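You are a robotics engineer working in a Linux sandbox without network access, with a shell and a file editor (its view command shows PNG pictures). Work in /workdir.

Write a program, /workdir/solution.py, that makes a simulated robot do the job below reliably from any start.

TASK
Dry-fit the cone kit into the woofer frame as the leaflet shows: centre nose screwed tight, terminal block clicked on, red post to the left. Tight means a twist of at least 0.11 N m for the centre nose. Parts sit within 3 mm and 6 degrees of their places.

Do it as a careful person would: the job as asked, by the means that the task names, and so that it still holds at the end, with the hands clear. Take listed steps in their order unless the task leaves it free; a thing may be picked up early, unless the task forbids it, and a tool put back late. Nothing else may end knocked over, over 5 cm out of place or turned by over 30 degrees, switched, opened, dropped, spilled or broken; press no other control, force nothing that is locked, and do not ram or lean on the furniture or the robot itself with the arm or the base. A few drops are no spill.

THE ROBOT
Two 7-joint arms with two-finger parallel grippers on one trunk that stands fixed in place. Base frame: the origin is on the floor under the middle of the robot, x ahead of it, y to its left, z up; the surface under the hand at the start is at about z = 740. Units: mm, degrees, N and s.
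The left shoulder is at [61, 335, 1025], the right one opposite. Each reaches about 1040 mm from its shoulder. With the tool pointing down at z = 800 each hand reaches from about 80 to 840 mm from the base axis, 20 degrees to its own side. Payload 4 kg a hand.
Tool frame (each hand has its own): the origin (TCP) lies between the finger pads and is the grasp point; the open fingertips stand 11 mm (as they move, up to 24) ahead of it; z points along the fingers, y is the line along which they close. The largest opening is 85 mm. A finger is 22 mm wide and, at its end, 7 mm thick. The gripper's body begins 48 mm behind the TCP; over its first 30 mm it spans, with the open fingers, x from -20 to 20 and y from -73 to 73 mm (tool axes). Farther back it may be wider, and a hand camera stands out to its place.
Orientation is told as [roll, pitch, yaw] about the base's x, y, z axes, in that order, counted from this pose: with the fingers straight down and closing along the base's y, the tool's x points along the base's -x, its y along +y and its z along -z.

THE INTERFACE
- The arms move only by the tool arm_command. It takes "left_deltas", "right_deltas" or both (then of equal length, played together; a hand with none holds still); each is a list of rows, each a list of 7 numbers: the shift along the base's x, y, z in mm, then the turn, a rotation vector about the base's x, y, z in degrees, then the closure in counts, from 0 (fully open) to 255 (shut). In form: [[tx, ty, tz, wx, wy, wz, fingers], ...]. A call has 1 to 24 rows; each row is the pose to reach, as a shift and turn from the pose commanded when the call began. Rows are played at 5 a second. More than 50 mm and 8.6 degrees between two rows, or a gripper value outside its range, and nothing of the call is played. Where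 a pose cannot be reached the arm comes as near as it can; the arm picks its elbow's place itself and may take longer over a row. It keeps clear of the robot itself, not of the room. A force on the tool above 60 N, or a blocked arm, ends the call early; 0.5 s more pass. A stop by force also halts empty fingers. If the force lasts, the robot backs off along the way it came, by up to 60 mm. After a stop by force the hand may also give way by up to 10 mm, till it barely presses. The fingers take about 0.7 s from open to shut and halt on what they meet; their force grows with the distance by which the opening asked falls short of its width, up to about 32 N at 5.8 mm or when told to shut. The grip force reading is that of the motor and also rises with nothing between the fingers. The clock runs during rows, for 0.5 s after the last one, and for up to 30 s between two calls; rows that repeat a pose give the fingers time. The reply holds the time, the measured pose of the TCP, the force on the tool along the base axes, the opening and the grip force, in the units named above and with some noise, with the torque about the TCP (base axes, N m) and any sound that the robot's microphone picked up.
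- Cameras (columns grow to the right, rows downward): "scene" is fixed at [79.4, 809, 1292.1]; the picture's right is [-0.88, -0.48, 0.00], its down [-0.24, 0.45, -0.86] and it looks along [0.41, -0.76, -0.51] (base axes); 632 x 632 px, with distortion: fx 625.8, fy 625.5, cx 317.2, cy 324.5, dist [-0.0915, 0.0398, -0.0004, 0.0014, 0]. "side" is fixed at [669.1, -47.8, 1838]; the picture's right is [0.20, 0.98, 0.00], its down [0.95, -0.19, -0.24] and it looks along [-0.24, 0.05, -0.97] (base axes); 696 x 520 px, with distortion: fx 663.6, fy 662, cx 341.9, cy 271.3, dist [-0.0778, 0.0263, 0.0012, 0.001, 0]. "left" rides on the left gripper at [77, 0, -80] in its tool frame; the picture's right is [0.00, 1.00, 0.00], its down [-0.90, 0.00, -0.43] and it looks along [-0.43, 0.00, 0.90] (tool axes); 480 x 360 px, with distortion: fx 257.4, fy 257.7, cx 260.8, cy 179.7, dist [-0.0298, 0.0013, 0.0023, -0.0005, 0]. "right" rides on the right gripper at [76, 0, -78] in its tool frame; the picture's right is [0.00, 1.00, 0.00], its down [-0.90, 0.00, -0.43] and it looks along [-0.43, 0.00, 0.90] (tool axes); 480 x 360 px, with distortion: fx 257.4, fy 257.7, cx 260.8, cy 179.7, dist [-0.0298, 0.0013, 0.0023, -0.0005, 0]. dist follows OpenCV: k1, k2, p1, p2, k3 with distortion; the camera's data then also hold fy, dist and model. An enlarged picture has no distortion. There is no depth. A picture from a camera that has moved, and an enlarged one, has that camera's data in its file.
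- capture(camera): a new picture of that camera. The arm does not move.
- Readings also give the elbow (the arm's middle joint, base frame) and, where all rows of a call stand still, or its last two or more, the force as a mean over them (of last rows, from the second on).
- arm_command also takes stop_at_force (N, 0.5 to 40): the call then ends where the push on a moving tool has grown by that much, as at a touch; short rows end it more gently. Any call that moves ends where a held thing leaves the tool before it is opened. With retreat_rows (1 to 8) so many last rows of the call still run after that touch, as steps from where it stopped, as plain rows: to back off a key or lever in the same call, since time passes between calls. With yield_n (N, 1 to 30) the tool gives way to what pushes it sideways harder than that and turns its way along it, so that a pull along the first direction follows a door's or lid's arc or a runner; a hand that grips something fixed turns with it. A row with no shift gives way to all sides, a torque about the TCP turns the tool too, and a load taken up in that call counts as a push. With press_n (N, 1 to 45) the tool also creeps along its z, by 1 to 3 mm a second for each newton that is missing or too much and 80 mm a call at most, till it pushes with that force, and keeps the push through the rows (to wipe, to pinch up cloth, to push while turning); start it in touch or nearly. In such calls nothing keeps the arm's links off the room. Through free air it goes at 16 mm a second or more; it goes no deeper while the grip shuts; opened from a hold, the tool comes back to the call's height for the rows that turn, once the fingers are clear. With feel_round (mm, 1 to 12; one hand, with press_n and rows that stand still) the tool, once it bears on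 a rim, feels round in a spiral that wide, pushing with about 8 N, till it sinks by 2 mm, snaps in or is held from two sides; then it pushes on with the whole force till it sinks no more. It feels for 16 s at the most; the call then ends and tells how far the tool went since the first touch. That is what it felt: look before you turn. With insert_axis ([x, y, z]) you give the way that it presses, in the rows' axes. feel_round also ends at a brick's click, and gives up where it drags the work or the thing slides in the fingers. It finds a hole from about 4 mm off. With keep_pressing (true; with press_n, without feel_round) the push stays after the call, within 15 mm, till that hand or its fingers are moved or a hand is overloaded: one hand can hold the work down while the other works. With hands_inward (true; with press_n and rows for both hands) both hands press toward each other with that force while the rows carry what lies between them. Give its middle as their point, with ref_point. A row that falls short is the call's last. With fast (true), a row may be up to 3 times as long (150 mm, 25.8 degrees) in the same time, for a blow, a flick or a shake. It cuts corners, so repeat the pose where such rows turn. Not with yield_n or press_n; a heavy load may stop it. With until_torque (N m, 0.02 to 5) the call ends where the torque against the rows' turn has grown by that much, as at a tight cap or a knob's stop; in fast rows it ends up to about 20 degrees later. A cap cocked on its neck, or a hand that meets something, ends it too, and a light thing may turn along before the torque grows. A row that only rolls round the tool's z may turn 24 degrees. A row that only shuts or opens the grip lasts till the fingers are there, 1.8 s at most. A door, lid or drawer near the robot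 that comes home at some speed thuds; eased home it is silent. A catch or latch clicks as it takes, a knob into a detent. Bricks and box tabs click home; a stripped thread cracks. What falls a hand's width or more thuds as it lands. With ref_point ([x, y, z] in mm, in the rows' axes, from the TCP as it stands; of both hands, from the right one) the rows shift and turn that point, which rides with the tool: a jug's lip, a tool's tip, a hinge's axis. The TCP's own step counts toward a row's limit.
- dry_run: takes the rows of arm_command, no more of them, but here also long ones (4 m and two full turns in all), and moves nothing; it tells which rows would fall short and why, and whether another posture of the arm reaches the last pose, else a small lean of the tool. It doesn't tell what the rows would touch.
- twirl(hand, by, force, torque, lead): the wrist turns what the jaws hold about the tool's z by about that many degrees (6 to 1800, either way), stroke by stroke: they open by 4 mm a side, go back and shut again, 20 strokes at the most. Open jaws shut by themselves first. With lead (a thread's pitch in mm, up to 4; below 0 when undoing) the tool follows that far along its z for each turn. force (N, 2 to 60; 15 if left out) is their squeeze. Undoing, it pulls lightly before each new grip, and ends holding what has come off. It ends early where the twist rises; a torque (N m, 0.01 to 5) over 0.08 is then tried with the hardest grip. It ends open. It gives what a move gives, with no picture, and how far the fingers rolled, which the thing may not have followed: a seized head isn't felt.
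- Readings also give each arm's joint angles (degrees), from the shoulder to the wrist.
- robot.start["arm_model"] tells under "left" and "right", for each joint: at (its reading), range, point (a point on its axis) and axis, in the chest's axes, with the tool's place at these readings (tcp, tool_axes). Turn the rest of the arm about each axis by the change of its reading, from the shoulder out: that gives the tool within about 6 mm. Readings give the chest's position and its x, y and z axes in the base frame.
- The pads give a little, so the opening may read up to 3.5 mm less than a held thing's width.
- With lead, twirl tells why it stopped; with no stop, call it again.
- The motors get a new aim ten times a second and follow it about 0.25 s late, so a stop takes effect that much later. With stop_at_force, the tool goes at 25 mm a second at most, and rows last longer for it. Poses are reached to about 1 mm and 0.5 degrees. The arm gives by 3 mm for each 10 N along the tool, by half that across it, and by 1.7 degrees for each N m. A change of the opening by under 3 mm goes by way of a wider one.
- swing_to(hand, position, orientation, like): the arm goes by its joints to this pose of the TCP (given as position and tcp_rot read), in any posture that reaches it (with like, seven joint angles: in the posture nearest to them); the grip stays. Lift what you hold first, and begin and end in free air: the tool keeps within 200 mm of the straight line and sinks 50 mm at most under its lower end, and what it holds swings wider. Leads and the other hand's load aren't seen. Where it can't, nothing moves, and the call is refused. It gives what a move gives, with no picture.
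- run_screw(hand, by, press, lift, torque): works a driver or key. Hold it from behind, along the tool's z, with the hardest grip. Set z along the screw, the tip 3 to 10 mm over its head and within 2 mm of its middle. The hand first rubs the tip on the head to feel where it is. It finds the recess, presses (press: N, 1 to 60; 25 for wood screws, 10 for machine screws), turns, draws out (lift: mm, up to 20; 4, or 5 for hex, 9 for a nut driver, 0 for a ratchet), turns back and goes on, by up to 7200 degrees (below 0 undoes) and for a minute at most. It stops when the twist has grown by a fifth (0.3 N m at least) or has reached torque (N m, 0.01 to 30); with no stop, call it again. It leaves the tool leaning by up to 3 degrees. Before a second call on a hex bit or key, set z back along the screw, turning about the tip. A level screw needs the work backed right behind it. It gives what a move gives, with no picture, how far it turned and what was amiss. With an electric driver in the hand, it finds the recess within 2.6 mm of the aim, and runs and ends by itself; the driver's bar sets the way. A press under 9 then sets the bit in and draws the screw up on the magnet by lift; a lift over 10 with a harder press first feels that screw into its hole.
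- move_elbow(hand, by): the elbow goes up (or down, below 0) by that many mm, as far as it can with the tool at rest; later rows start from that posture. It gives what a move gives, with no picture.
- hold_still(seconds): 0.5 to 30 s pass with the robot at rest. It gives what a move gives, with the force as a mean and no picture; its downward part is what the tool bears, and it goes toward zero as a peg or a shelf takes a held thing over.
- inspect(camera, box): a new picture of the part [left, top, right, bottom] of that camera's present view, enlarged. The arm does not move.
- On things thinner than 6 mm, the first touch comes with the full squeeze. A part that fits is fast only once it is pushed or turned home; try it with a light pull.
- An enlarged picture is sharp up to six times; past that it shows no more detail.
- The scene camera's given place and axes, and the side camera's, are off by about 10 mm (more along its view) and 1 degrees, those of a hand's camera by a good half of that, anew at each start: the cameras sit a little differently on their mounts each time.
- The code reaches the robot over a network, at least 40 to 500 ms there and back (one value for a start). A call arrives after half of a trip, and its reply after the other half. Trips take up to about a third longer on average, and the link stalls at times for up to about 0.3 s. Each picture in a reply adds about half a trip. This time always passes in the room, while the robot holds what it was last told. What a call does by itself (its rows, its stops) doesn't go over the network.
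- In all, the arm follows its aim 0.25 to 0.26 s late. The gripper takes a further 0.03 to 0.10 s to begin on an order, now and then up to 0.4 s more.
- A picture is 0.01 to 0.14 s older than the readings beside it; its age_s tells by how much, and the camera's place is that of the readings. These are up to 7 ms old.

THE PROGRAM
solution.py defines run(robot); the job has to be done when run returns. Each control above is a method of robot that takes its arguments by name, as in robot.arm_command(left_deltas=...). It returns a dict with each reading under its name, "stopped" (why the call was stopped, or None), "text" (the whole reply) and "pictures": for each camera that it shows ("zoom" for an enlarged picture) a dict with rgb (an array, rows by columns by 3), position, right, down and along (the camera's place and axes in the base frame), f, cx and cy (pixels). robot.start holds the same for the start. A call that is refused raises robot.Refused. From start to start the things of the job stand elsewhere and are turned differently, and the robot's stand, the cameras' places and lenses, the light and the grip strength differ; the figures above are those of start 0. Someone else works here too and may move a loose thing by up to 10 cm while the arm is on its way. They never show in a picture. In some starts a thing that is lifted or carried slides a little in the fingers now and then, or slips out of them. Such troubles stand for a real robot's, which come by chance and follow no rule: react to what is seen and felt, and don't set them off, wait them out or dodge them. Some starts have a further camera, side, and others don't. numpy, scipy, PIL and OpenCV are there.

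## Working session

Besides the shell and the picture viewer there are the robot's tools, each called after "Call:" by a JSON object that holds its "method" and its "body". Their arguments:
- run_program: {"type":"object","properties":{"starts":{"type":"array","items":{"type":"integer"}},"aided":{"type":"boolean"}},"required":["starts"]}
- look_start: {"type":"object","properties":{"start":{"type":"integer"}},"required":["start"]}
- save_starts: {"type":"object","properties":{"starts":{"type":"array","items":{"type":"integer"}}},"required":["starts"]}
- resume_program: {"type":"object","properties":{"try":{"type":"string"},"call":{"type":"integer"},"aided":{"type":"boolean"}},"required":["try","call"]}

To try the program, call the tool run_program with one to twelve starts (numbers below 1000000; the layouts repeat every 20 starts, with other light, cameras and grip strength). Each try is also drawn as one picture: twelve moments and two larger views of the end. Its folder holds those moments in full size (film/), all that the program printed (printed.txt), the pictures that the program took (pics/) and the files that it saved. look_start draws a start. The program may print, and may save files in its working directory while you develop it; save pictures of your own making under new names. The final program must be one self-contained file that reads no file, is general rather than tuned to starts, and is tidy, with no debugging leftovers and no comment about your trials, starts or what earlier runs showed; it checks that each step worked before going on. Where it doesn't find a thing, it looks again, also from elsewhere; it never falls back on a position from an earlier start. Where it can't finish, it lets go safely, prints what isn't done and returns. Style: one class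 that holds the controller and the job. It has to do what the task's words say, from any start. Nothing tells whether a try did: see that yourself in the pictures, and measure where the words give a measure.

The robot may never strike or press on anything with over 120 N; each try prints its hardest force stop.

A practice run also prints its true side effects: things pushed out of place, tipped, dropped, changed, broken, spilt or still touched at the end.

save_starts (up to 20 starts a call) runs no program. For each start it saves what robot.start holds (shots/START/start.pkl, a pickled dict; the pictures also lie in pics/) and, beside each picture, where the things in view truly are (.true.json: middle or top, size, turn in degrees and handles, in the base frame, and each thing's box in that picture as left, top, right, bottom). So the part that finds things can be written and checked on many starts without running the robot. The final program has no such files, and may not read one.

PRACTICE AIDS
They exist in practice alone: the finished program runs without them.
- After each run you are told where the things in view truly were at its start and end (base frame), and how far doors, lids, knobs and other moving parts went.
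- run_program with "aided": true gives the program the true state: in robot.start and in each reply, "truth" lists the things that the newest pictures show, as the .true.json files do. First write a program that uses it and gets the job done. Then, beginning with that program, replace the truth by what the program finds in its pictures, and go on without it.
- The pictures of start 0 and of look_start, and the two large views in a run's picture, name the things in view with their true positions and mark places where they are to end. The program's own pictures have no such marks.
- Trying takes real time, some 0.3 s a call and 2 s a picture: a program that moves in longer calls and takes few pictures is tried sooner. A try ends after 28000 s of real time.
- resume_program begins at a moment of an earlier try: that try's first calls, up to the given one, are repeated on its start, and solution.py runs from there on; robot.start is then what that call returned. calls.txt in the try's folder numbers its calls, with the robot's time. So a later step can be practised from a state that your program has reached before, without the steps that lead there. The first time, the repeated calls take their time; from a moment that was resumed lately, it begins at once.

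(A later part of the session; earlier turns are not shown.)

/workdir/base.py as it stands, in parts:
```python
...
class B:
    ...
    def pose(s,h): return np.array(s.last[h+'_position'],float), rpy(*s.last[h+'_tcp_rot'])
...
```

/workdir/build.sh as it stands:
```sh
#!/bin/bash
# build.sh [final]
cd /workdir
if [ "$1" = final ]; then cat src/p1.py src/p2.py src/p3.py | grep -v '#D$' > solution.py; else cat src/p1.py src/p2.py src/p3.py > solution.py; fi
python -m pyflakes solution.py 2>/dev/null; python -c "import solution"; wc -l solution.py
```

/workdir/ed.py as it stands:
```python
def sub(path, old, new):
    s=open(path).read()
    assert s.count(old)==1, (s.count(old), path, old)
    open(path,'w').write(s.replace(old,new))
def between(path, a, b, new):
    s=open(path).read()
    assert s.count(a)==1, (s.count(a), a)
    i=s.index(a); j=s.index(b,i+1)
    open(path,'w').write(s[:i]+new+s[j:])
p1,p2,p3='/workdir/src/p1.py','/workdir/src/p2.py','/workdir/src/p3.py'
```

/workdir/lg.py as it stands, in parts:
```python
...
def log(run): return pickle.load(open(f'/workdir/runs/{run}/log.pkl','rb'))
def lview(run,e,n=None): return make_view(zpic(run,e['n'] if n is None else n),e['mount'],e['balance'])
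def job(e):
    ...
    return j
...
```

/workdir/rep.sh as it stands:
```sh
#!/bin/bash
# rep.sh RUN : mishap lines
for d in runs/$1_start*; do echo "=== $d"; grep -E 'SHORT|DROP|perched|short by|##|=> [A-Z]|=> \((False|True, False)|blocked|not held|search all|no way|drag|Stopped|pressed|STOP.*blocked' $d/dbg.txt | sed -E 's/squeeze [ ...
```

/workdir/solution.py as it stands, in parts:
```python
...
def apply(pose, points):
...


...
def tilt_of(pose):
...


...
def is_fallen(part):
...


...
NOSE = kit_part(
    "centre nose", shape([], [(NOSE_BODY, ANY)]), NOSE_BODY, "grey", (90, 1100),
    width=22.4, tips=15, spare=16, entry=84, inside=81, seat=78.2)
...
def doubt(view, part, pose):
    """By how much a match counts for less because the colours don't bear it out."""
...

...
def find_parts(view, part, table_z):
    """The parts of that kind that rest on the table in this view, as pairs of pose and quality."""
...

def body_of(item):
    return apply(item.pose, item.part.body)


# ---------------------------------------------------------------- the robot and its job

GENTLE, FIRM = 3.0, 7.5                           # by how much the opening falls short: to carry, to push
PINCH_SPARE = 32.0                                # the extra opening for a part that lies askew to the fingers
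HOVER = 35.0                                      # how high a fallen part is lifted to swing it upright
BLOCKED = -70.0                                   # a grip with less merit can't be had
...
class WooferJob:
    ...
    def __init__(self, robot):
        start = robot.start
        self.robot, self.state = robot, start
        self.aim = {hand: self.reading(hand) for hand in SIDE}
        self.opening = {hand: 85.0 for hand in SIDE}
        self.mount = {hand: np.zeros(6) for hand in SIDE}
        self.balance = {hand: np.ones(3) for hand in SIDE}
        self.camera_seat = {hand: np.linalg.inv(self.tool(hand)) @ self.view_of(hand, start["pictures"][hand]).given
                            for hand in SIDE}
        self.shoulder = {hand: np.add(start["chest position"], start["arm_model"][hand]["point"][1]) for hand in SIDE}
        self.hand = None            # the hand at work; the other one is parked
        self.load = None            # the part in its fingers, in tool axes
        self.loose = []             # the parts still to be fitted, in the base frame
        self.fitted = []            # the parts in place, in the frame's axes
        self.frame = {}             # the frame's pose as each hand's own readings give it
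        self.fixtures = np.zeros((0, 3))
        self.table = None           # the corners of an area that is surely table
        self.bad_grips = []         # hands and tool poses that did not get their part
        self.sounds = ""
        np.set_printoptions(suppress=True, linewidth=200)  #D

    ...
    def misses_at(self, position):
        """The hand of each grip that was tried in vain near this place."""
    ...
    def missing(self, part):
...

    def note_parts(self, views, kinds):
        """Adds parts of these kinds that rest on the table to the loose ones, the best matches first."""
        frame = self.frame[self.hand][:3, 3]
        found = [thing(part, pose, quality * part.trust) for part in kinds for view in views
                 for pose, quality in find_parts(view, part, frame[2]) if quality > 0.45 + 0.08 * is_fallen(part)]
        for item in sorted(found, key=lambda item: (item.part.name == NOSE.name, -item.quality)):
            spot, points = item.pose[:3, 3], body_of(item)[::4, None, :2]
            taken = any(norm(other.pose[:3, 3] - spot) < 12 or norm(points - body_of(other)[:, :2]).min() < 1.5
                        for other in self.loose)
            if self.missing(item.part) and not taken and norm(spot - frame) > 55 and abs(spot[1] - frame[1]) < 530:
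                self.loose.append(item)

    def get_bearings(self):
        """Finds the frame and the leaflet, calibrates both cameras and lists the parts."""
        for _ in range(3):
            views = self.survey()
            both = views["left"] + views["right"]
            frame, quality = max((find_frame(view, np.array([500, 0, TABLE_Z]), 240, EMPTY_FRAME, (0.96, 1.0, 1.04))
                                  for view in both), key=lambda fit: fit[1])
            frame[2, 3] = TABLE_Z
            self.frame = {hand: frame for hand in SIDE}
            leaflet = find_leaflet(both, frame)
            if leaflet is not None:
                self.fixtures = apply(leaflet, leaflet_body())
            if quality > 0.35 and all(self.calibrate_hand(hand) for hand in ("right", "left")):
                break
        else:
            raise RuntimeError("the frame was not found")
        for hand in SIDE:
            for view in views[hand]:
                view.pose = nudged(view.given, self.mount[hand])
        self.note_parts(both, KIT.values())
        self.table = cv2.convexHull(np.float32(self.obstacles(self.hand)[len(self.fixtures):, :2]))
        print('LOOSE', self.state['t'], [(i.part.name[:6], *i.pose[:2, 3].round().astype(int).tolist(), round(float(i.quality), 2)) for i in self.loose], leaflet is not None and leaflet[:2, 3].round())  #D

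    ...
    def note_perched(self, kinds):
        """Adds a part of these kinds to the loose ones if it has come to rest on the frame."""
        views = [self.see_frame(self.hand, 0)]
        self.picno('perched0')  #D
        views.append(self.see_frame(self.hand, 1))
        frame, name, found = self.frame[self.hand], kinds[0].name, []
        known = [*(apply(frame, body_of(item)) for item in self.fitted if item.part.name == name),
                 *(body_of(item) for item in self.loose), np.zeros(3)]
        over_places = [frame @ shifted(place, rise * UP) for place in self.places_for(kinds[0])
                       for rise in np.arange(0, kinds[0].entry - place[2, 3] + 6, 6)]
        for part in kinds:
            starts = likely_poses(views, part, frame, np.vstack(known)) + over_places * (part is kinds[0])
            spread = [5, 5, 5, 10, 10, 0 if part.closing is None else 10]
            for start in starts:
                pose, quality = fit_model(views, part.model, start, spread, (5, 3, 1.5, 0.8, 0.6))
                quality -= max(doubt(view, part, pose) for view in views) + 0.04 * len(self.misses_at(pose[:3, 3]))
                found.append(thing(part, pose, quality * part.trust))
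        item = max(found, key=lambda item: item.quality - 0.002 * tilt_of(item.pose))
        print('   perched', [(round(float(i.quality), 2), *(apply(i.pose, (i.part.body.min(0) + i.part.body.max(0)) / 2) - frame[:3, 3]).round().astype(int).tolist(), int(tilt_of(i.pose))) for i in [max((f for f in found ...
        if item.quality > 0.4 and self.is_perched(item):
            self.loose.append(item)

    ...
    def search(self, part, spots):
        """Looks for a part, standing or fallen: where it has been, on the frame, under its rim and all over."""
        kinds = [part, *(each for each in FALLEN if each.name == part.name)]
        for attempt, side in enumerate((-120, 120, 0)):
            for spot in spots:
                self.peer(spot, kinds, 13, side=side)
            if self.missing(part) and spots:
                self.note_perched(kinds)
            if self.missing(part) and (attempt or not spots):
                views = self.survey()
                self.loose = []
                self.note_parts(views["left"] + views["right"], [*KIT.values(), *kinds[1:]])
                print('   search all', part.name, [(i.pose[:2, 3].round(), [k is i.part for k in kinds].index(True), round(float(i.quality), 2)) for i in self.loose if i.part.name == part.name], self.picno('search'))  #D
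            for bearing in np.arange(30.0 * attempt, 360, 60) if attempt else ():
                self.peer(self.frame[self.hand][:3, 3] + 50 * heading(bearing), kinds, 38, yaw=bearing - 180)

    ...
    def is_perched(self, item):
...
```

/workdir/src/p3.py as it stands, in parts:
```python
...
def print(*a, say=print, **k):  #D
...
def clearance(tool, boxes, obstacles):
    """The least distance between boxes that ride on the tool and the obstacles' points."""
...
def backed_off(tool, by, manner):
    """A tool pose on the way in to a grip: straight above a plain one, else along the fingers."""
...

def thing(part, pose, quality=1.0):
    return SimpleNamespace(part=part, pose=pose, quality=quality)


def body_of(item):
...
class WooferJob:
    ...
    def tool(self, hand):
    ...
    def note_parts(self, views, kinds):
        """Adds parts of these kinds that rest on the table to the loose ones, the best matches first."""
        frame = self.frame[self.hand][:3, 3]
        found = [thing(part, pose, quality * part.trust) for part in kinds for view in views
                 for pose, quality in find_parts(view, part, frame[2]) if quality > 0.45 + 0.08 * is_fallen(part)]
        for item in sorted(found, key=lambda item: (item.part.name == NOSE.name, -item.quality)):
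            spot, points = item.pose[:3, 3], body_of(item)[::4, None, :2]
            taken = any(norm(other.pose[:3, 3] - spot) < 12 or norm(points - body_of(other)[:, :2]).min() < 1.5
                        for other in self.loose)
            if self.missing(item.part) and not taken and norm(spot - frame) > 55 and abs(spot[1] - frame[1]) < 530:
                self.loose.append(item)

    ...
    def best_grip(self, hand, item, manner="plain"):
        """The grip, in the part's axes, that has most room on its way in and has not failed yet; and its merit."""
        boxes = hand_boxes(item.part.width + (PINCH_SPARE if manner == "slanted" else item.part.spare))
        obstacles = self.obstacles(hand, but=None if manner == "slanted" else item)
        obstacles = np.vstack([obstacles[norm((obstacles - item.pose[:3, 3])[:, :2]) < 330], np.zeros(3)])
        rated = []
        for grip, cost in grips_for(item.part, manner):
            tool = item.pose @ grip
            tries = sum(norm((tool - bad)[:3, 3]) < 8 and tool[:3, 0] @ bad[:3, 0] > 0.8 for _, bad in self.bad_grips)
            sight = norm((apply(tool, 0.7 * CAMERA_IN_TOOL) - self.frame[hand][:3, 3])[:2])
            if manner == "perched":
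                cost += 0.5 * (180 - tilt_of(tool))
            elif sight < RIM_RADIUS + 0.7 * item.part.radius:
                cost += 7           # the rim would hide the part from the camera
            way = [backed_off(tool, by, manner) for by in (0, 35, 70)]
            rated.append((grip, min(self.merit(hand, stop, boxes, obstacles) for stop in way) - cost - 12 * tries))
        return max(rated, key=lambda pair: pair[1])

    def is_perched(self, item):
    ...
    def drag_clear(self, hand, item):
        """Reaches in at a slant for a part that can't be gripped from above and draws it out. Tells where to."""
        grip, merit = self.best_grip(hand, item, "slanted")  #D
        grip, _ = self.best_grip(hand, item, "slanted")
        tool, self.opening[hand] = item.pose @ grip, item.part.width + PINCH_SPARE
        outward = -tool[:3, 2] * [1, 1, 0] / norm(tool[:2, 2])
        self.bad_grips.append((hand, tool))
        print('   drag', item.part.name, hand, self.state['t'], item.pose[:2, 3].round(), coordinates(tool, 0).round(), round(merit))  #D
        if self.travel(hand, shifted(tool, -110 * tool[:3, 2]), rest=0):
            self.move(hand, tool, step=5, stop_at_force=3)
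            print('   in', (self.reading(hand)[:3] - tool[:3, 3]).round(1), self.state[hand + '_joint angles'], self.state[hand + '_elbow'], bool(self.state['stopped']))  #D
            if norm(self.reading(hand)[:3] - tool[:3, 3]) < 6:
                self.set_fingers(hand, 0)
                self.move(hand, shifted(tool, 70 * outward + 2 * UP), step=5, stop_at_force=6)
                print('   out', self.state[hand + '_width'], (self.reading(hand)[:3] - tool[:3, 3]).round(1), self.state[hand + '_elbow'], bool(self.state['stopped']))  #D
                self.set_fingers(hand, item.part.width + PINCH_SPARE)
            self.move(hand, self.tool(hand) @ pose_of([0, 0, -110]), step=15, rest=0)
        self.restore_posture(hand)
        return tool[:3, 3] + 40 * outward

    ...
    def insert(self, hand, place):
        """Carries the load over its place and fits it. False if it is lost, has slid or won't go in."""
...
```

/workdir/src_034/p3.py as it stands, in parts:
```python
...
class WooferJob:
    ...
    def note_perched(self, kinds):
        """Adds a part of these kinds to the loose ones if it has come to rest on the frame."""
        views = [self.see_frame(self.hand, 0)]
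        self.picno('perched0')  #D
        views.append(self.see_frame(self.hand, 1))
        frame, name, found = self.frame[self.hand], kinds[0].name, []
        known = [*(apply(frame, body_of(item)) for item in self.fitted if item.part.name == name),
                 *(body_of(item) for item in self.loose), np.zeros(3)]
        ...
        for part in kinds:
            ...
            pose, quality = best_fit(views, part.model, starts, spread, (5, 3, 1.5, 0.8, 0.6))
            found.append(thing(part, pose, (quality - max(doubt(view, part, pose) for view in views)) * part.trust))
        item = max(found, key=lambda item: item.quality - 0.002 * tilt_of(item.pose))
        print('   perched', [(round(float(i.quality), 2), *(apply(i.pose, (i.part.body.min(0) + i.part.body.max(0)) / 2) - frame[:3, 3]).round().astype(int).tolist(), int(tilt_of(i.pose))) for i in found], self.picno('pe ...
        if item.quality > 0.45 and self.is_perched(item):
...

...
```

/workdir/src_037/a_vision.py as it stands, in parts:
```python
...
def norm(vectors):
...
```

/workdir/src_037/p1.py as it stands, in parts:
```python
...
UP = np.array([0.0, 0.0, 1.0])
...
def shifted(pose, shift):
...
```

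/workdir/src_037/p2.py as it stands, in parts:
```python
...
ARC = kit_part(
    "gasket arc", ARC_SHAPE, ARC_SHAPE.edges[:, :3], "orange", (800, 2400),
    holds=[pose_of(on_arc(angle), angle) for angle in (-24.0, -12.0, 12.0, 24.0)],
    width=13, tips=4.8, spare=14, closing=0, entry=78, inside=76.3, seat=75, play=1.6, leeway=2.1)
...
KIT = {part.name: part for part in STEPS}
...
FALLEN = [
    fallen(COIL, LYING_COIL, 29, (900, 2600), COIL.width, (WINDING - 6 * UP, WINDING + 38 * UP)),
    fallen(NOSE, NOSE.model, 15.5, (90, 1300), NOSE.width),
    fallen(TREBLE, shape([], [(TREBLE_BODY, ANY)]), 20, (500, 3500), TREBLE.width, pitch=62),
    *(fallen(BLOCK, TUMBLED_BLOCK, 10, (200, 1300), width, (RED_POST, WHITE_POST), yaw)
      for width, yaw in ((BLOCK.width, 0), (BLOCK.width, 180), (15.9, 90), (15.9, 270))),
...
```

View /workdir/pics/m1.png

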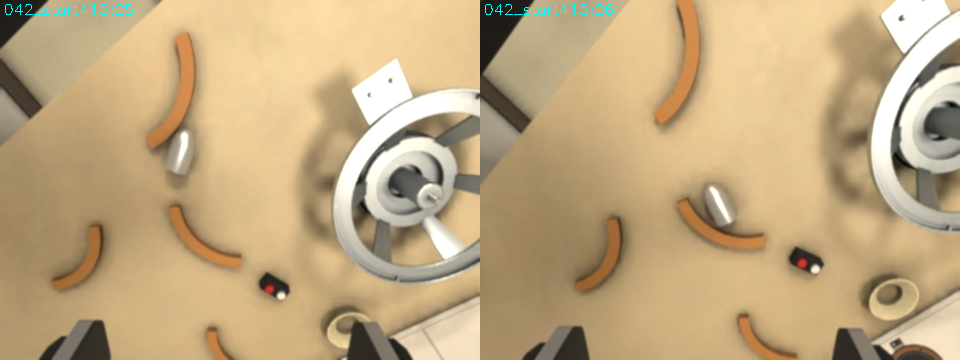

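```bash
cd /workdir; tail -2 dbg.txt; cat > /tmp/e.py <<'EOF'
import sys; sys.path.insert(0,'/workdir')
from ed import *
sub(p3,'''            spot, points = item.pose[:3, 3], body_of(item)[::4, None, :2]
            taken = any(norm(other.pose[:3, 3] - spot) < 12 or norm(points - body_of(other)[:, :2]).min() < 1.5
                        for other in self.loose)
''','''            spot = item.pose[:3, 3]
            taken = any(norm(other.pose[:3, 3] - spot) < 12 or norm((body_of(other) - spot)[:, :2]).min() < 9
                        for other in self.loose)
''')
sub(p3,'''def thing(part, pose, quality=1.0):''','''def drawn_out(tool, by):
    """A slanted tool pose, drawn back along the table."""
    return shifted(tool, 2 * UP - by * tool[:3, 2] * [1, 1, 0] / norm(tool[:2, 2]))


def thing(part, pose, quality=1.0):''')
sub(p3,'''            way = [backed_off(tool, by, manner) for by in (0, 35, 70)]
''','''            way = [backed_off(tool, by, manner) for by in (0, 35, 70)]
            if manner == "slanted":
                cost += 20 - min(20, *(clearance(drawn_out(tool, by), boxes, obstacles) for by in (40, 65, 90)))
''')
sub(p3,'''        outward = -tool[:3, 2] * [1, 1, 0] / norm(tool[:2, 2])
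''','')
sub(p3,'shifted(tool, 70 * outward + 2 * UP)','drawn_out(tool, 70)')
sub(p3,'return tool[:3, 3] + 40 * outward','return drawn_out(tool, 40)[:3, 3]')
EOF
python /tmp/e.py; ./build.sh
cat > /tmp/t.py <<'EOF'
import sys; sys.path.insert(0,'/workdir')
from lg import *
import builtins
from multiprocessing import Pool
def one(run):
    L=log(run); E={}
    for e in L: E[e['hand']]=e
    if len(E)<2: return run+' one hand'
    views=[lview(run,E['left' if n<4 else 'right'],n) for n in range(8)]
    j=job(L[0]); j.loose=[]; j.fitted=[]; j.missing=lambda p:1
    j.note_parts(views,[*KIT.values()])
    a=len(j.loose); ex=[(i.part.name[:6],i.pose[:2,3].round().tolist(),round(float(i.quality),2)) for i in j.loose if i.part is not ARC and sum(o.part is i.part for o in j.loose)>1]
    j.note_parts(views,FALLEN)
    return f'{run} {a} {ex} fallen: '+str([(i.part.name[:6],i.pose[:2,3].round().tolist(),round(float(i.quality),2)) for i in j.loose[a:]])
for s in Pool(4).map(one,[f'037_start{k}' for k in range(400,412)]): builtins.print(s)
EOF
time python /tmp/t.py; nproc
```

```text
[(array([ 518., -251.]), np.float64(0.42)), (array([ 406., -276.]), np.float64(0.43))]
[(array([ 530., -242.]), np.float64(0.5)), (array([ 418., -282.]), np.float64(0.51))]
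1707 solution.py
037_start400 10 [] fallen: [('treble', [365.0, -278.0], 0.51)]
037_start401 10 [] fallen: []
037_start402 10 [] fallen: [('treble', [263.0, 169.0], 0.54)]
037_start403 10 [] fallen: [('treble', [264.0, -197.0], 0.57), ('treble', [619.0, 537.0], 0.56), ('treble', [264.0, -371.0], 0.55), ('treble', [504.0, 164.0], 0.51)]
037_start404 10 [] fallen: [('treble', [542.0, -195.0], 0.49), ('centre', [545.0, 367.0], 0.5)]
037_start405 10 [] fallen: []
037_start406 10 [] fallen: []
037_start407 10 [] fallen: []
037_start408 10 [] fallen: [('treble', [325.0, -117.0], 0.51)]
037_start409 10 [] fallen: []
037_start410 11 [('centre', [612.0, -184.0], 0.86), ('centre', [577.0, 229.0], 0.5)] fallen: [('treble', [548.0, 211.0], 0.5)]
037_start411 10 [] fallen: []
2
real	1m16.180s
user	2m22.973s
sys	0m1.137s
```

```bash
cd /workdir; cat > /tmp/e.py <<'EOF'
import sys; sys.path.insert(0,'/workdir')
from ed import *
between(p3,'    def note_parts(self, views, kinds):','    def get_bearings(self):','''    def is_credible(self, item, least):
        """Whether a match is good enough. It takes more for a fallen part, and where grips have been in vain."""
        doubts = 0.08 * is_fallen(item.part) + 0.04 * len(self.misses_at(item.pose[:3, 3]))
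        return item.quality / item.part.trust > least + self.wariness * doubts

    def note_parts(self, views, kinds):
        """Adds parts of these kinds that rest on the table to the loose ones, the best matches first."""
        frame = self.frame[self.hand][:3, 3]
        found = [thing(part, pose, quality * part.trust) for part in kinds for view in views
                 for pose, quality in find_parts(view, part, frame[2])]
        for item in sorted(found, key=lambda item: (item.part.name == NOSE.name, -item.quality)):
            spot = item.pose[:3, 3]
            taken = norm(spot - frame) < 55 or any(covers(other, spot) for other in self.loose)
            if self.missing(item.part) and self.is_credible(item, 0.45) and not taken and abs(spot - frame)[1] < 530:
                self.loose.append(item)

''')
sub(p3,'''def body_of(item):
    return apply(item.pose, item.part.body)
''','''def body_of(item):
    return apply(item.pose, item.part.body)


def covers(item, spot):
    """Whether a part leaves no room for another one at this spot of the table."""
    core = item.part.radius if item.part.closing is None else 12
    return norm(item.pose[:3, 3] - spot) < core or norm((body_of(item) - spot)[:, :2]).min() < 9
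''')
sub(p3,'''                quality -= max(doubt(view, part, pose) for view in views) + 0.04 * len(self.misses_at(pose[:3, 3]))
                found.append(thing(part, pose, quality * part.trust))
        item = max(found, key=lambda item: item.quality - 0.002 * tilt_of(item.pose))
''','''                found.append(thing(part, pose, (quality - max(doubt(view, part, pose) for view in views)) * part.trust))
        item = max(found, key=lambda item: self.is_credible(item, 0.38) + item.quality - 0.002 * tilt_of(item.pose))
''')
sub(p3,'if item.quality > 0.4 and self.is_perched(item):','if self.is_credible(item, 0.38) and self.is_perched(item):')
sub(p3,'''        for attempt, side in enumerate((-120, 120, 0)):
''','''        for attempt, side in enumerate((-120, 120, 0)):
            self.wariness = 1 - attempt / 2
''')
sub(p3,'''        self.sounds = ""
        np.set''','''        self.wariness = 1.0         # of doubtful matches; it wears off during a search
        self.sounds = ""
        np.set''')
EOF
python /tmp/e.py; ./build.sh final && awk 'length>120{print FILENAME": "FNR": "length}' solution.py; ./build.sh
```

```text
1644 solution.py
1718 solution.py
```

Call:
{"method": "run_program", "body": {"starts": [412,413,414,435,416,417,418,419,426,423,425,420]}}

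```text
start 412: the program ran to its end; ended at 710 s after 302 calls; force stops 0; side effects: none; picture: runs/043_start412/film.png
truly, at the start (base frame, mm): voice coil middle [577.0, 84.0, 769.0], turned 122.0 degrees; spider ring middle [287.0, 215.0, 746.0], turned -3.0 degrees; woofer cone middle [550.0, 320.0, 755.0], turned 27.0 degrees; treble cone middle [482.0, -185.0, 750.0], turned -121.0 degrees; gasket arc middle [562.0, -163.0, 745.0], turned 78.0 degrees; gasket arc middle [534.0, -356.0, 745.0], turned 95.0 degrees; gasket arc middle [385.0, -270.0, 745.0], turned -154.0 degrees; gasket arc middle [277.0, -295.0, 745.0], turned -104.0 degrees; centre nose middle [512.0, -262.0, 760.0], turned -141.0 degrees; terminal block middle [645.0, -294.0, 750.0], turned -162.0 degrees; woofer frame middle [417.0, -40.0, 782.0], turned -90.0 degrees; leaflet middle [734.0, -23.0, 873.0], turned -90.0 degrees
truly, at the end (base frame, mm): voice coil middle [431.0, -40.0, 781.0], turned 120.0 degrees; spider ring middle [430.0, -39.0, 782.0], turned -5.0 degrees; woofer cone middle [430.0, -39.0, 803.0], turned 26.0 degrees; treble cone middle [429.0, -39.0, 814.0], turned -125.0 degrees; gasket arc middle [431.0, 23.0, 820.0], turned -1.0 degrees; gasket arc middle [367.0, -39.0, 820.0], turned 89.0 degrees; gasket arc middle [429.0, -100.0, 820.0], turned 179.0 degrees; gasket arc middle [491.0, -41.0, 820.0], turned -90.0 degrees; centre nose middle [430.0, -40.0, 833.0], turned -143.0 degrees; terminal block middle [334.0, -38.0, 822.0], turned -91.0 degrees; round grille middle [410.0, 520.0, 744.0], turned -90.0 degrees; bezel ring middle [310.0, 520.0, 755.0], turned -90.0 degrees; torn driver middle [510.0, 520.0, 754.0], turned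 -90.0 degrees; driver middle [390.0, 620.0, 754.0], turned -90.0 degrees
The woofer is dry-fitted.

start 413: the program ran to its end; ended at 788 s after 328 calls; force stops 0; side effects: none; picture: runs/043_start413/film.png
truly, at the start (base frame, mm): voice coil middle [456.0, 306.0, 769.0], turned 67.0 degrees; spider ring middle [432.0, 398.0, 746.0], turned 28.0 degrees; woofer cone middle [593.0, 213.0, 755.0], turned -154.0 degrees; treble cone middle [585.0, -122.0, 750.0], turned -177.0 degrees; gasket arc middle [623.0, -265.0, 745.0], turned 95.0 degrees; gasket arc middle [398.0, -398.0, 745.0], turned 9.0 degrees; gasket arc middle [363.0, -273.0, 745.0], turned 83.0 degrees; gasket arc middle [793.0, -289.0, 745.0], turned 164.0 degrees; centre nose middle [541.0, -177.0, 760.0], turned -85.0 degrees; terminal block middle [670.0, -388.0, 750.0], turned 78.0 degrees; woofer frame middle [516.0, 10.0, 782.0], turned -90.0 degrees
truly, at the end (base frame, mm): voice coil middle [531.0, 10.0, 781.0], turned 66.0 degrees; spider ring middle [531.0, 10.0, 782.0], turned 21.0 degrees; woofer cone middle [531.0, 11.0, 803.0], turned -156.0 degrees; treble cone middle [531.0, 10.0, 814.0], turned 180.0 degrees; gasket arc middle [530.0, -51.0, 820.0], turned -180.0 degrees; gasket arc middle [533.0, 72.0, 820.0], turned -2.0 degrees; gasket arc middle [469.0, 11.0, 820.0], turned 89.0 degrees; gasket arc middle [593.0, 10.0, 820.0], turned -90.0 degrees; centre nose middle [530.0, 10.0, 833.0], turned -82.0 degrees; terminal block middle [434.0, 12.0, 822.0], turned -90.0 degrees; bezel ring middle [410.0, 570.0, 755.0], turned -90.0 degrees; round grille middle [510.0, 570.0, 744.0], turned -90.0 degrees; torn driver middle [610.0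, 570.0, 754.0], turned -90.0 degrees; driver middle [490.0, 670.0, 754.0], turned -90.0 degrees
The woofer is dry-fitted.

start 414: the program ran to its end; ended at 714 s after 297 calls; force stops 0; side effects: none; picture: runs/043_start414/film.png
truly, at the start (base frame, mm): voice coil middle [655.0, 150.0, 769.0], turned 162.0 degrees; spider ring middle [487.0, 264.0, 746.0], turned -12.0 degrees; woofer cone middle [686.0, 359.0, 755.0], turned 19.0 degrees; treble cone middle [674.0, -115.0, 750.0], turned 71.0 degrees; gasket arc middle [541.0, -100.0, 745.0], turned 86.0 degrees; gasket arc middle [566.0, -268.0, 745.0], turned 85.0 degrees; gasket arc middle [560.0, -354.0, 745.0], turned 176.0 degrees; gasket arc middle [407.0, -115.0, 745.0], turned 104.0 degrees; centre nose middle [467.0, -100.0, 760.0], turned 19.0 degrees; terminal block middle [673.0, -365.0, 750.0], turned -19.0 degrees; woofer frame middle [516.0, 60.0, 782.0], turned -90.0 degrees; leaflet middle [831.0, 36.0, 873.0], turned -89.0 degrees
truly, at the end (base frame, mm): voice coil middle [530.0, 61.0, 781.0], turned 162.0 degrees; spider ring middle [530.0, 60.0, 782.0], turned -13.0 degrees; woofer cone middle [529.0, 61.0, 803.0], turned 18.0 degrees; treble cone middle [529.0, 60.0, 814.0], turned 70.0 degrees; gasket arc middle [591.0, 60.0, 820.0], turned -91.0 degrees; gasket arc middle [468.0, 59.0, 820.0], turned 90.0 degrees; gasket arc middle [529.0, -2.0, 820.0], turned 179.0 degrees; gasket arc middle [531.0, 123.0, 820.0], turned 0.0 degrees; centre nose middle [530.0, 61.0, 833.0], turned 18.0 degrees; terminal block middle [434.0, 61.0, 822.0], turned -91.0 degrees; bezel ring middle [410.0, 620.0, 755.0], turned -90.0 degrees; round grille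 middle [510.0, 620.0, 744.0], turned -90.0 degrees; torn driver middle [610.0, 620.0, 754.0], turned -90.0 degrees
The woofer is dry-fitted.

start 435: the program ran to its end; ended at 711 s after 307 calls; force stops 0; side effects: none; picture: runs/043_start435/film.png
truly, at the start (base frame, mm): voice coil middle [443.0, 105.0, 769.0], turned -135.0 degrees; spider ring middle [567.0, 84.0, 746.0], turned 145.0 degrees; woofer cone middle [493.0, 252.0, 755.0], turned 92.0 degrees; treble cone middle [614.0, -211.0, 750.0], turned -178.0 degrees; gasket arc middle [303.0, -224.0, 745.0], turned -58.0 degrees; gasket arc middle [373.0, -414.0, 745.0], turned -74.0 degrees; gasket arc middle [429.0, -288.0, 745.0], turned -167.0 degrees; gasket arc middle [578.0, -358.0, 745.0], turned -176.0 degrees; centre nose middle [423.0, -220.0, 760.0], turned 178.0 degrees; terminal block middle [597.0, -305.0, 750.0], turned 12.0 degrees; woofer frame middle [467.0, -90.0, 782.0], turned -90.0 degrees; leaflet middle [761.0, -140.0, 873.0], turned -91.0 degrees
truly, at the end (base frame, mm): voice coil middle [479.0, -89.0, 781.0], turned -135.0 degrees; spider ring middle [479.0, -89.0, 782.0], turned 144.0 degrees; woofer cone middle [479.0, -89.0, 803.0], turned 91.0 degrees; treble cone middle [480.0, -90.0, 814.0], turned -178.0 degrees; gasket arc middle [481.0, -27.0, 820.0], turned -1.0 degrees; gasket arc middle [419.0, -89.0, 820.0], turned 89.0 degrees; gasket arc middle [542.0, -90.0, 820.0], turned -91.0 degrees; gasket arc middle [480.0, -151.0, 820.0], turned 179.0 degrees; centre nose middle [480.0, -89.0, 833.0], turned 123.0 degrees; terminal block middle [384.0, -88.0, 822.0], turned -91.0 degrees; bezel ring middle [360.0, 470.0,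 755.0], turned -90.0 degrees; round grille middle [460.0, 470.0, 744.0], turned -90.0 degrees; torn driver middle [560.0, 470.0, 754.0], turned -90.0 degrees; driver middle [440.0, 570.0, 754.0], turned -90.0 degrees; woofer frame middle [467.0, -89.0, 782.0], turned -91.0 degrees
The woofer is dry-fitted.

start 416: the program ran to its end; ended at 759 s after 366 calls; force stops 0; side effects: none; picture: runs/043_start416/film.png
truly, at the start (base frame, mm): voice coil middle [655.0, 24.0, 769.0], turned 116.0 degrees; spider ring middle [421.0, 153.0, 746.0], turned 70.0 degrees; woofer cone middle [513.0, 335.0, 755.0], turned -57.0 degrees; treble cone middle [662.0, -138.0, 750.0], turned 65.0 degrees; gasket arc middle [377.0, 10.0, 745.0], turned 103.0 degrees; gasket arc middle [460.0, -442.0, 745.0], turned 20.0 degrees; gasket arc middle [494.0, -331.0, 745.0], turned 3.0 degrees; gasket arc middle [628.0, -406.0, 745.0], turned -18.0 degrees; centre nose middle [504.0, -164.0, 760.0], turned -10.0 degrees; terminal block middle [584.0, -259.0, 750.0], turned -153.0 degrees; woofer frame middle [516.0, 10.0, 782.0], turned -90.0 degrees; leaflet middle [823.0, -32.0, 873.0], turned -91.0 degrees
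truly, at the end (base frame, mm): voice coil middle [530.0, 11.0, 781.0], turned 117.0 degrees; spider ring middle [531.0, 10.0, 782.0], turned 70.0 degrees; woofer cone middle [529.0, 11.0, 803.0], turned -56.0 degrees; treble cone middle [530.0, 10.0, 814.0], turned 64.0 degrees; gasket arc middle [529.0, -52.0, 820.0], turned 179.0 degrees; gasket arc middle [469.0, 11.0, 820.0], turned 89.0 degrees; gasket arc middle [531.0, 72.0, 820.0], turned -1.0 degrees; gasket arc middle [591.0, 9.0, 820.0], turned -90.0 degrees; centre nose middle [530.0, 10.0, 833.0], turned -36.0 degrees; terminal block middle [434.0, 11.0, 822.0], turned -91.0 degrees; bezel ring middle [410.0, 570.0, 755.0], turned -90.0 degrees; round grille middle [510.0, 570.0, 744.0], turned -90.0 degrees; torn driver middle [610.0, 570.0, 754.0], turned -90.0 degrees; driver middle [490.0, 670.0, 754.0], turned -90.0 degrees
The woofer is dry-fitted.

start 417: the program ran to its end; ended at 742 s after 359 calls; force stops 0; side effects: none; picture: runs/043_start417/film.png
truly, at the start (base frame, mm): voice coil middle [289.0, -109.0, 769.0], turned -52.0 degrees; spider ring middle [388.0, 221.0, 746.0], turned 55.0 degrees; woofer cone middle [565.0, 161.0, 755.0], turned -45.0 degrees; treble cone middle [638.0, -78.0, 750.0], turned -25.0 degrees; gasket arc middle [356.0, -437.0, 745.0], turned 142.0 degrees; gasket arc middle [412.0, -176.0, 745.0], turned -9.0 degrees; gasket arc middle [304.0, -203.0, 745.0], turned -83.0 degrees; gasket arc middle [643.0, -483.0, 745.0], turned -41.0 degrees; centre nose middle [596.0, -168.0, 760.0], turned -41.0 degrees; terminal block middle [576.0, -318.0, 750.0], turned -135.0 degrees; woofer frame middle [467.0, -40.0, 782.0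], turned -90.0 degrees
truly, at the end (base frame, mm): voice coil middle [480.0, -39.0, 781.0], turned -53.0 degrees; spider ring middle [481.0, -40.0, 782.0], turned 55.0 degrees; woofer cone middle [481.0, -40.0, 803.0], turned -44.0 degrees; treble cone middle [481.0, -40.0, 814.0], turned -24.0 degrees; gasket arc middle [480.0, -102.0, 820.0], turned -180.0 degrees; gasket arc middle [419.0, -40.0, 820.0], turned 91.0 degrees; gasket arc middle [543.0, -41.0, 820.0], turned -91.0 degrees; gasket arc middle [482.0, 22.0, 820.0], turned -1.0 degrees; centre nose middle [480.0, -40.0, 833.0], turned -37.0 degrees; terminal block middle [384.0, -40.0, 822.0], turned -90.0 degrees; bezel ring middle [360.0, 520.0, 755.0], turned -90.0 degrees; round grille middle [460.0, 520.0, 744.0], turned -90.0 degrees; torn driver middle [560.0, 520.0, 754.0], turned -90.0 degrees; driver middle [440.0, 620.0, 754.0], turned -90.0 degrees
The woofer is dry-fitted.

start 418: the program ran to its end; ended at 682 s after 301 calls; force stops 0; side effects: none; picture: runs/043_start418/film.png
truly, at the start (base frame, mm): voice coil middle [306.0, 309.0, 769.0], turned 5.0 degrees; spider ring middle [322.0, 227.0, 746.0], turned -98.0 degrees; woofer cone middle [506.0, 435.0, 755.0], turned 16.0 degrees; treble cone middle [534.0, -141.0, 750.0], turned 149.0 degrees; gasket arc middle [318.0, -6.0, 745.0], turned 110.0 degrees; gasket arc middle [311.0, -194.0, 745.0], turned -134.0 degrees; gasket arc middle [430.0, -145.0, 745.0], turned 101.0 degrees; gasket arc middle [376.0, -338.0, 745.0], turned -5.0 degrees; centre nose middle [569.0, -232.0, 760.0], turned -94.0 degrees; terminal block middle [521.0, -328.0, 750.0], turned 134.0 degrees; woofer frame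 middle [466.0, 60.0, 782.0], turned -90.0 degrees; leaflet middle [730.0, 49.0, 873.0], turned -97.0 degrees; round grille middle [460.0, 620.0, 744.0], turned -90.0 degrees; torn driver middle [560.0, 620.0, 754.0], turned -90.0 degrees; bezel ring middle [360.0, 620.0, 755.0], turned -90.0 degrees
truly, at the end (base frame, mm): voice coil middle [480.0, 61.0, 781.0], turned 7.0 degrees; spider ring middle [481.0, 60.0, 782.0], turned -98.0 degrees; woofer cone middle [479.0, 61.0, 803.0], turned 16.0 degrees; treble cone middle [480.0, 61.0, 814.0], turned 149.0 degrees; gasket arc middle [480.0, -1.0, 820.0], turned -179.0 degrees; gasket arc middle [542.0, 60.0, 820.0], turned -90.0 degrees; gasket arc middle [418.0, 60.0, 820.0], turned 90.0 degrees; gasket arc middle [480.0, 123.0, 820.0], turned 0.0 degrees; centre nose middle [480.0, 60.0, 833.0], turned -138.0 degrees; terminal block middle [384.0, 60.0, 822.0], turned -90.0 degrees; bezel ring middle [360.0, 620.0, 755.0], turned -90.0 degrees; round grille middle [460.0, 620.0, 744.0], turned -90.0 degrees; torn driver middle [560.0, 620.0, 754.0], turned -90.0 degrees; driver middle [440.0, 720.0, 754.0], turned -90.0 degrees; woofer frame middle [467.0, 60.0, 782.0], turned -90.0 degrees
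The woofer is dry-fitted.

start 419: the program ran to its end; ended at 686 s after 290 calls; force stops 0; side effects: none; picture: runs/043_start419/film.png
truly, at the start (base frame, mm): voice coil middle [287.0, -40.0, 769.0], turned 144.0 degrees; spider ring middle [324.0, 275.0, 746.0], turned -130.0 degrees; woofer cone middle [552.0, 264.0, 755.0], turned -43.0 degrees; treble cone middle [630.0, -50.0, 750.0], turned -29.0 degrees; gasket arc middle [349.0, -137.0, 745.0], turned 135.0 degrees; gasket arc middle [366.0, -286.0, 745.0], turned 112.0 degrees; gasket arc middle [499.0, -85.0, 745.0], turned -56.0 degrees; gasket arc middle [545.0, -375.0, 745.0], turned 32.0 degrees; centre nose middle [618.0, -220.0, 760.0], turned 39.0 degrees; terminal block middle [601.0, -163.0, 750.0], turned 107.0 degrees; woofer frame middle [466.0, 60.0, 782.0], turned -90.0 degrees; leaflet middle [802.0, 107.0, 873.0], turned -93.0 degrees
truly, at the end (base frame, mm): voice coil middle [480.0, 61.0, 781.0], turned 144.0 degrees; spider ring middle [480.0, 60.0, 782.0], turned -131.0 degrees; woofer cone middle [480.0, 61.0, 803.0], turned -44.0 degrees; treble cone middle [481.0, 60.0, 814.0], turned -29.0 degrees; gasket arc middle [482.0, 121.0, 820.0], turned 0.0 degrees; gasket arc middle [481.0, -1.0, 820.0], turned 179.0 degrees; gasket arc middle [543.0, 59.0, 820.0], turned -91.0 degrees; gasket arc middle [419.0, 61.0, 820.0], turned 89.0 degrees; centre nose middle [480.0, 60.0, 833.0], turned 5.0 degrees; terminal block middle [384.0, 61.0, 822.0], turned -90.0 degrees; bezel ring middle [360.0, 620.0, 755.0], turned -90.0 degrees; round grille middle [460.0, 620.0, 744.0], turned -90.0 degrees; torn driver middle [560.0, 620.0, 754.0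], turned -90.0 degrees; driver middle [440.0, 720.0, 754.0], turned -90.0 degrees; woofer frame middle [467.0, 60.0, 782.0], turned -91.0 degrees
The woofer is dry-fitted.

start 426: the program ran to its end; ended at 650 s after 288 calls; force stops 0; side effects: none; picture: runs/043_start426/film.png
truly, at the start (base frame, mm): voice coil middle [361.0, 161.0, 769.0], turned -124.0 degrees; spider ring middle [267.0, 259.0, 746.0], turned 145.0 degrees; woofer cone middle [479.0, 318.0, 755.0], turned -149.0 degrees; treble cone middle [496.0, -221.0, 750.0], turned -135.0 degrees; gasket arc middle [309.0, -172.0, 745.0], turned 67.0 degrees; gasket arc middle [236.0, -103.0, 745.0], turned -86.0 degrees; gasket arc middle [444.0, -120.0, 745.0], turned -26.0 degrees; gasket arc middle [329.0, -295.0, 745.0], turned -111.0 degrees; centre nose middle [563.0, -269.0, 760.0], turned 155.0 degrees; terminal block middle [614.0, -260.0, 750.0], turned 38.0 degrees; woofer frame middle [416.0, 10.0, 782.0], turned -90.0 degrees; leaflet middle [759.0, 39.0, 873.0], turned -86.0 degrees
truly, at the end (base frame, mm): voice coil middle [431.0, 9.0, 781.0], turned -125.0 degrees; spider ring middle [431.0, 10.0, 782.0], turned 142.0 degrees; woofer cone middle [431.0, 9.0, 803.0], turned -151.0 degrees; treble cone middle [430.0, 10.0, 814.0], turned -136.0 degrees; gasket arc middle [369.0, 12.0, 820.0], turned 88.0 degrees; gasket arc middle [431.0, 71.0, 820.0], turned -1.0 degrees; gasket arc middle [429.0, -52.0, 820.0], turned 179.0 degrees; gasket arc middle [491.0, 7.0, 820.0], turned -92.0 degrees; centre nose middle [430.0, 9.0, 833.0], turned 106.0 degrees; terminal block middle [335.0, 12.0, 822.0], turned -92.0 degrees; round grille middle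 [410.0, 570.0, 744.0], turned -90.0 degrees; bezel ring middle [310.0, 570.0, 755.0], turned -90.0 degrees; torn driver middle [510.0, 570.0, 754.0], turned -90.0 degrees; driver middle [390.0, 670.0, 754.0], turned -90.0 degrees
The woofer is dry-fitted.

start 423: the program ran to its end; ended at 620 s after 286 calls; force stops 0; side effects: none; picture: runs/043_start423/film.png
truly, at the start (base frame, mm): voice coil middle [343.0, 94.0, 769.0], turned -148.0 degrees; spider ring middle [571.0, 370.0, 746.0], turned -31.0 degrees; woofer cone middle [487.0, 207.0, 755.0], turned -17.0 degrees; treble cone middle [528.0, -120.0, 750.0], turned -11.0 degrees; gasket arc middle [414.0, -196.0, 745.0], turned 140.0 degrees; gasket arc middle [378.0, -293.0, 745.0], turned 178.0 degrees; gasket arc middle [667.0, -111.0, 745.0], turned -122.0 degrees; gasket arc middle [622.0, -339.0, 745.0], turned -56.0 degrees; centre nose middle [595.0, -238.0, 760.0], turned -89.0 degrees; terminal block middle [780.0, -258.0, 750.0], turned -82.0 degrees; woofer frame middle [516.0, 10.0, 782.0], turned -90.0 degrees
truly, at the end (base frame, mm): voice coil middle [530.0, 10.0, 781.0], turned -148.0 degrees; spider ring middle [531.0, 10.0, 782.0], turned -30.0 degrees; woofer cone middle [530.0, 10.0, 803.0], turned -17.0 degrees; treble cone middle [530.0, 10.0, 814.0], turned -11.0 degrees; gasket arc middle [470.0, 10.0, 820.0], turned 90.0 degrees; gasket arc middle [530.0, -52.0, 820.0], turned 179.0 degrees; gasket arc middle [531.0, 72.0, 820.0], turned 0.0 degrees; gasket arc middle [592.0, 10.0, 820.0], turned -90.0 degrees; centre nose middle [530.0, 10.0, 833.0], turned -129.0 degrees; terminal block middle [434.0, 10.0, 822.0], turned -91.0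 degrees; bezel ring middle [410.0, 570.0, 755.0], turned -90.0 degrees; round grille middle [510.0, 570.0, 744.0], turned -90.0 degrees; torn driver middle [610.0, 570.0, 754.0], turned -90.0 degrees; driver middle [490.0, 670.0, 754.0], turned -90.0 degrees
The woofer is dry-fitted.

start 425: the program ran to its end; ended at 625 s after 290 calls; force stops 0; side effects: none; picture: runs/043_start425/film.png
truly, at the start (base frame, mm): voice coil middle [411.0, 412.0, 769.0], turned 47.0 degrees; spider ring middle [295.0, 251.0, 746.0], turned 11.0 degrees; woofer cone middle [454.0, 220.0, 755.0], turned 166.0 degrees; treble cone middle [501.0, -117.0, 750.0], turned -17.0 degrees; gasket arc middle [423.0, -190.0, 745.0], turned 100.0 degrees; gasket arc middle [318.0, -203.0, 745.0], turned -138.0 degrees; gasket arc middle [260.0, -3.0, 745.0], turned -117.0 degrees; gasket arc middle [630.0, -233.0, 745.0], turned 180.0 degrees; centre nose middle [365.0, -313.0, 760.0], turned -88.0 degrees; terminal block middle [511.0, -328.0, 750.0], turned 96.0 degrees; woofer frame middle [416.0, 10.0, 782.0], turned -90.0 degrees; leaflet middle [758.0, 25.0, 873.0], turned -91.0 degrees; torn driver middle [510.0, 570.0, 754.0], turned -90.0 degrees; round grille middle [410.0, 570.0, 744.0], turned -90.0 degrees
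truly, at the end (base frame, mm): voice coil middle [430.0, 10.0, 781.0], turned 50.0 degrees; spider ring middle [431.0, 10.0, 782.0], turned 12.0 degrees; woofer cone middle [431.0, 10.0, 803.0], turned 162.0 degrees; treble cone middle [431.0, 10.0, 814.0], turned -19.0 degrees; gasket arc middle [370.0, 11.0, 820.0], turned 89.0 degrees; gasket arc middle [492.0, 8.0, 820.0], turned -91.0 degrees; gasket arc middle [432.0, 71.0, 820.0], turned -3.0 degrees; gasket arc middle [430.0, -52.0, 820.0], turned 178.0 degrees; centre nose middle [431.0, 10.0, 833.0], turned -85.0 degrees; terminal block middle [335.0, 12.0, 823.0], turned -91.0 degrees; round grille middle [410.0, 570.0, 744.0], turned -90.0 degrees; bezel ring middle [310.0, 570.0, 755.0], turned -90.0 degrees; torn driver middle [510.0, 570.0, 754.0], turned -90.0 degrees; driver middle [390.0, 670.0, 754.0], turned -90.0 degrees
The woofer is dry-fitted.

start 420: the program ran to its end; ended at 626 s after 300 calls; force stops 0; side effects: none; picture: runs/043_start420/film.png
truly, at the start (base frame, mm): voice coil middle [595.0, -3.0, 769.0], turned 69.0 degrees; spider ring middle [417.0, 442.0, 746.0], turned -2.0 degrees; woofer cone middle [387.0, 259.0, 755.0], turned -1.0 degrees; treble cone middle [548.0, -85.0, 750.0], turned 114.0 degrees; gasket arc middle [414.0, -144.0, 745.0], turned -142.0 degrees; gasket arc middle [470.0, -403.0, 745.0], turned 118.0 degrees; gasket arc middle [543.0, -230.0, 745.0], turned 81.0 degrees; gasket arc middle [359.0, -276.0, 745.0], turned 64.0 degrees; centre nose middle [660.0, -271.0, 760.0], turned 178.0 degrees; terminal block middle [642.0, -324.0, 750.0], turned -57.0 degrees; woofer frame middle [466.0, 60.0, 782.0], turned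 -90.0 degrees; leaflet middle [799.0, 96.0, 873.0], turned -95.0 degrees
truly, at the end (base frame, mm): voice coil middle [480.0, 60.0, 781.0], turned 65.0 degrees; spider ring middle [480.0, 60.0, 782.0], turned -3.0 degrees; woofer cone middle [479.0, 60.0, 803.0], turned -1.0 degrees; treble cone middle [480.0, 60.0, 814.0], turned 114.0 degrees; gasket arc middle [542.0, 60.0, 820.0], turned -91.0 degrees; gasket arc middle [420.0, 60.0, 820.0], turned 89.0 degrees; gasket arc middle [480.0, -1.0, 820.0], turned 179.0 degrees; gasket arc middle [481.0, 122.0, 820.0], turned 0.0 degrees; centre nose middle [480.0, 60.0, 833.0], turned 159.0 degrees; terminal block middle [384.0, 61.0, 822.0], turned -90.0 degrees; bezel ring middle [360.0, 620.0, 755.0], turned -90.0 degrees; round grille middle [460.0, 620.0, 744.0], turned -90.0 degrees; torn driver middle [560.0, 620.0, 754.0], turned -90.0 degrees; woofer frame middle [467.0, 60.0, 782.0], turned -90.0 degrees
The woofer is dry-fitted.
```

```bash
cd /workdir; ./rep.sh 043 170 14
```

```text
=== runs/043_start412
 => MISSED 130.8 []
=== runs/043_start413
 => (False, False) 159.2 []
=== runs/043_start414
 => MISSED 566.7 []
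=== runs/043_start416
 => MISSED 572.4 []
 => MOVED 674.1 []
=== runs/043_start417
 => MOVED 574.7 []
=== runs/043_start418
 => MISSED 248.6 []
=== runs/043_start419
=== runs/043_start420
=== runs/043_start423
=== runs/043_start425
=== runs/043_start426
 => MISSED 599.7 []
=== runs/043_start435
 => MISSED 500.8 []
```

```bash
cd /workdir && cp -r src src_043 && ls && cat build.sh && wc -l src/*.py && ls -d */ | head -50
```

```text
ab.sh
arcs.npy
base.py
build.sh
cal0.npy
cal0L.npy
cal0R.npy
cal1.py
cal2.py
cal3.py
dbg.py
dbg.txt
e1.py
e2.py
ed.py
lay.py
lg.py
mont.py
o2.py
o3.py
o4.py
ov.py
pics
prof.py
refine.py
rep.sh
runs
shots
solution.py
src
src_015
src_016
src_017
src_018
src_019
src_021
src_026
src_030
src_034
src_037
src_043
start0
sv.py
t1.py
t2.py
t3.py
t_arc.py
t_cal.py
t_cal2.py
t_cal3.py
t_find.py
t_m.py
t_per.py
t_v.py
tools.py
vis.py
#!/bin/bash
# build.sh [final]
cd /workdir
if [ "$1" = final ]; then cat src/p1.py src/p2.py src/p3.py | grep -v '#D$' > solution.py; else cat src/p1.py src/p2.py src/p3.py > solution.py; fi
python -m pyflakes solution.py 2>/dev/null; python -c "import solution"; wc -l solution.py
   334 src/a_vision.py
   216 src/b_proto.py
   282 src/p1.py
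   349 src/p2.py
  1087 src/p3.py
    12 src/r1.py
     5 src/res0.py
    81 src/x_drop.py
    81 src/x_edge.py
    37 src/x_nose.py
    62 src/x_over.py
    27 src/x_peck.py
    22 src/x_press.py
     9 src/x_short.py
    87 src/x_tuck.py
  2691 total
pics/
runs/
shots/
src/
src_015/
src_016/
src_017/
src_018/
src_019/
src_021/
src_026/
src_030/
src_034/
src_037/
src_043/
start0/
```

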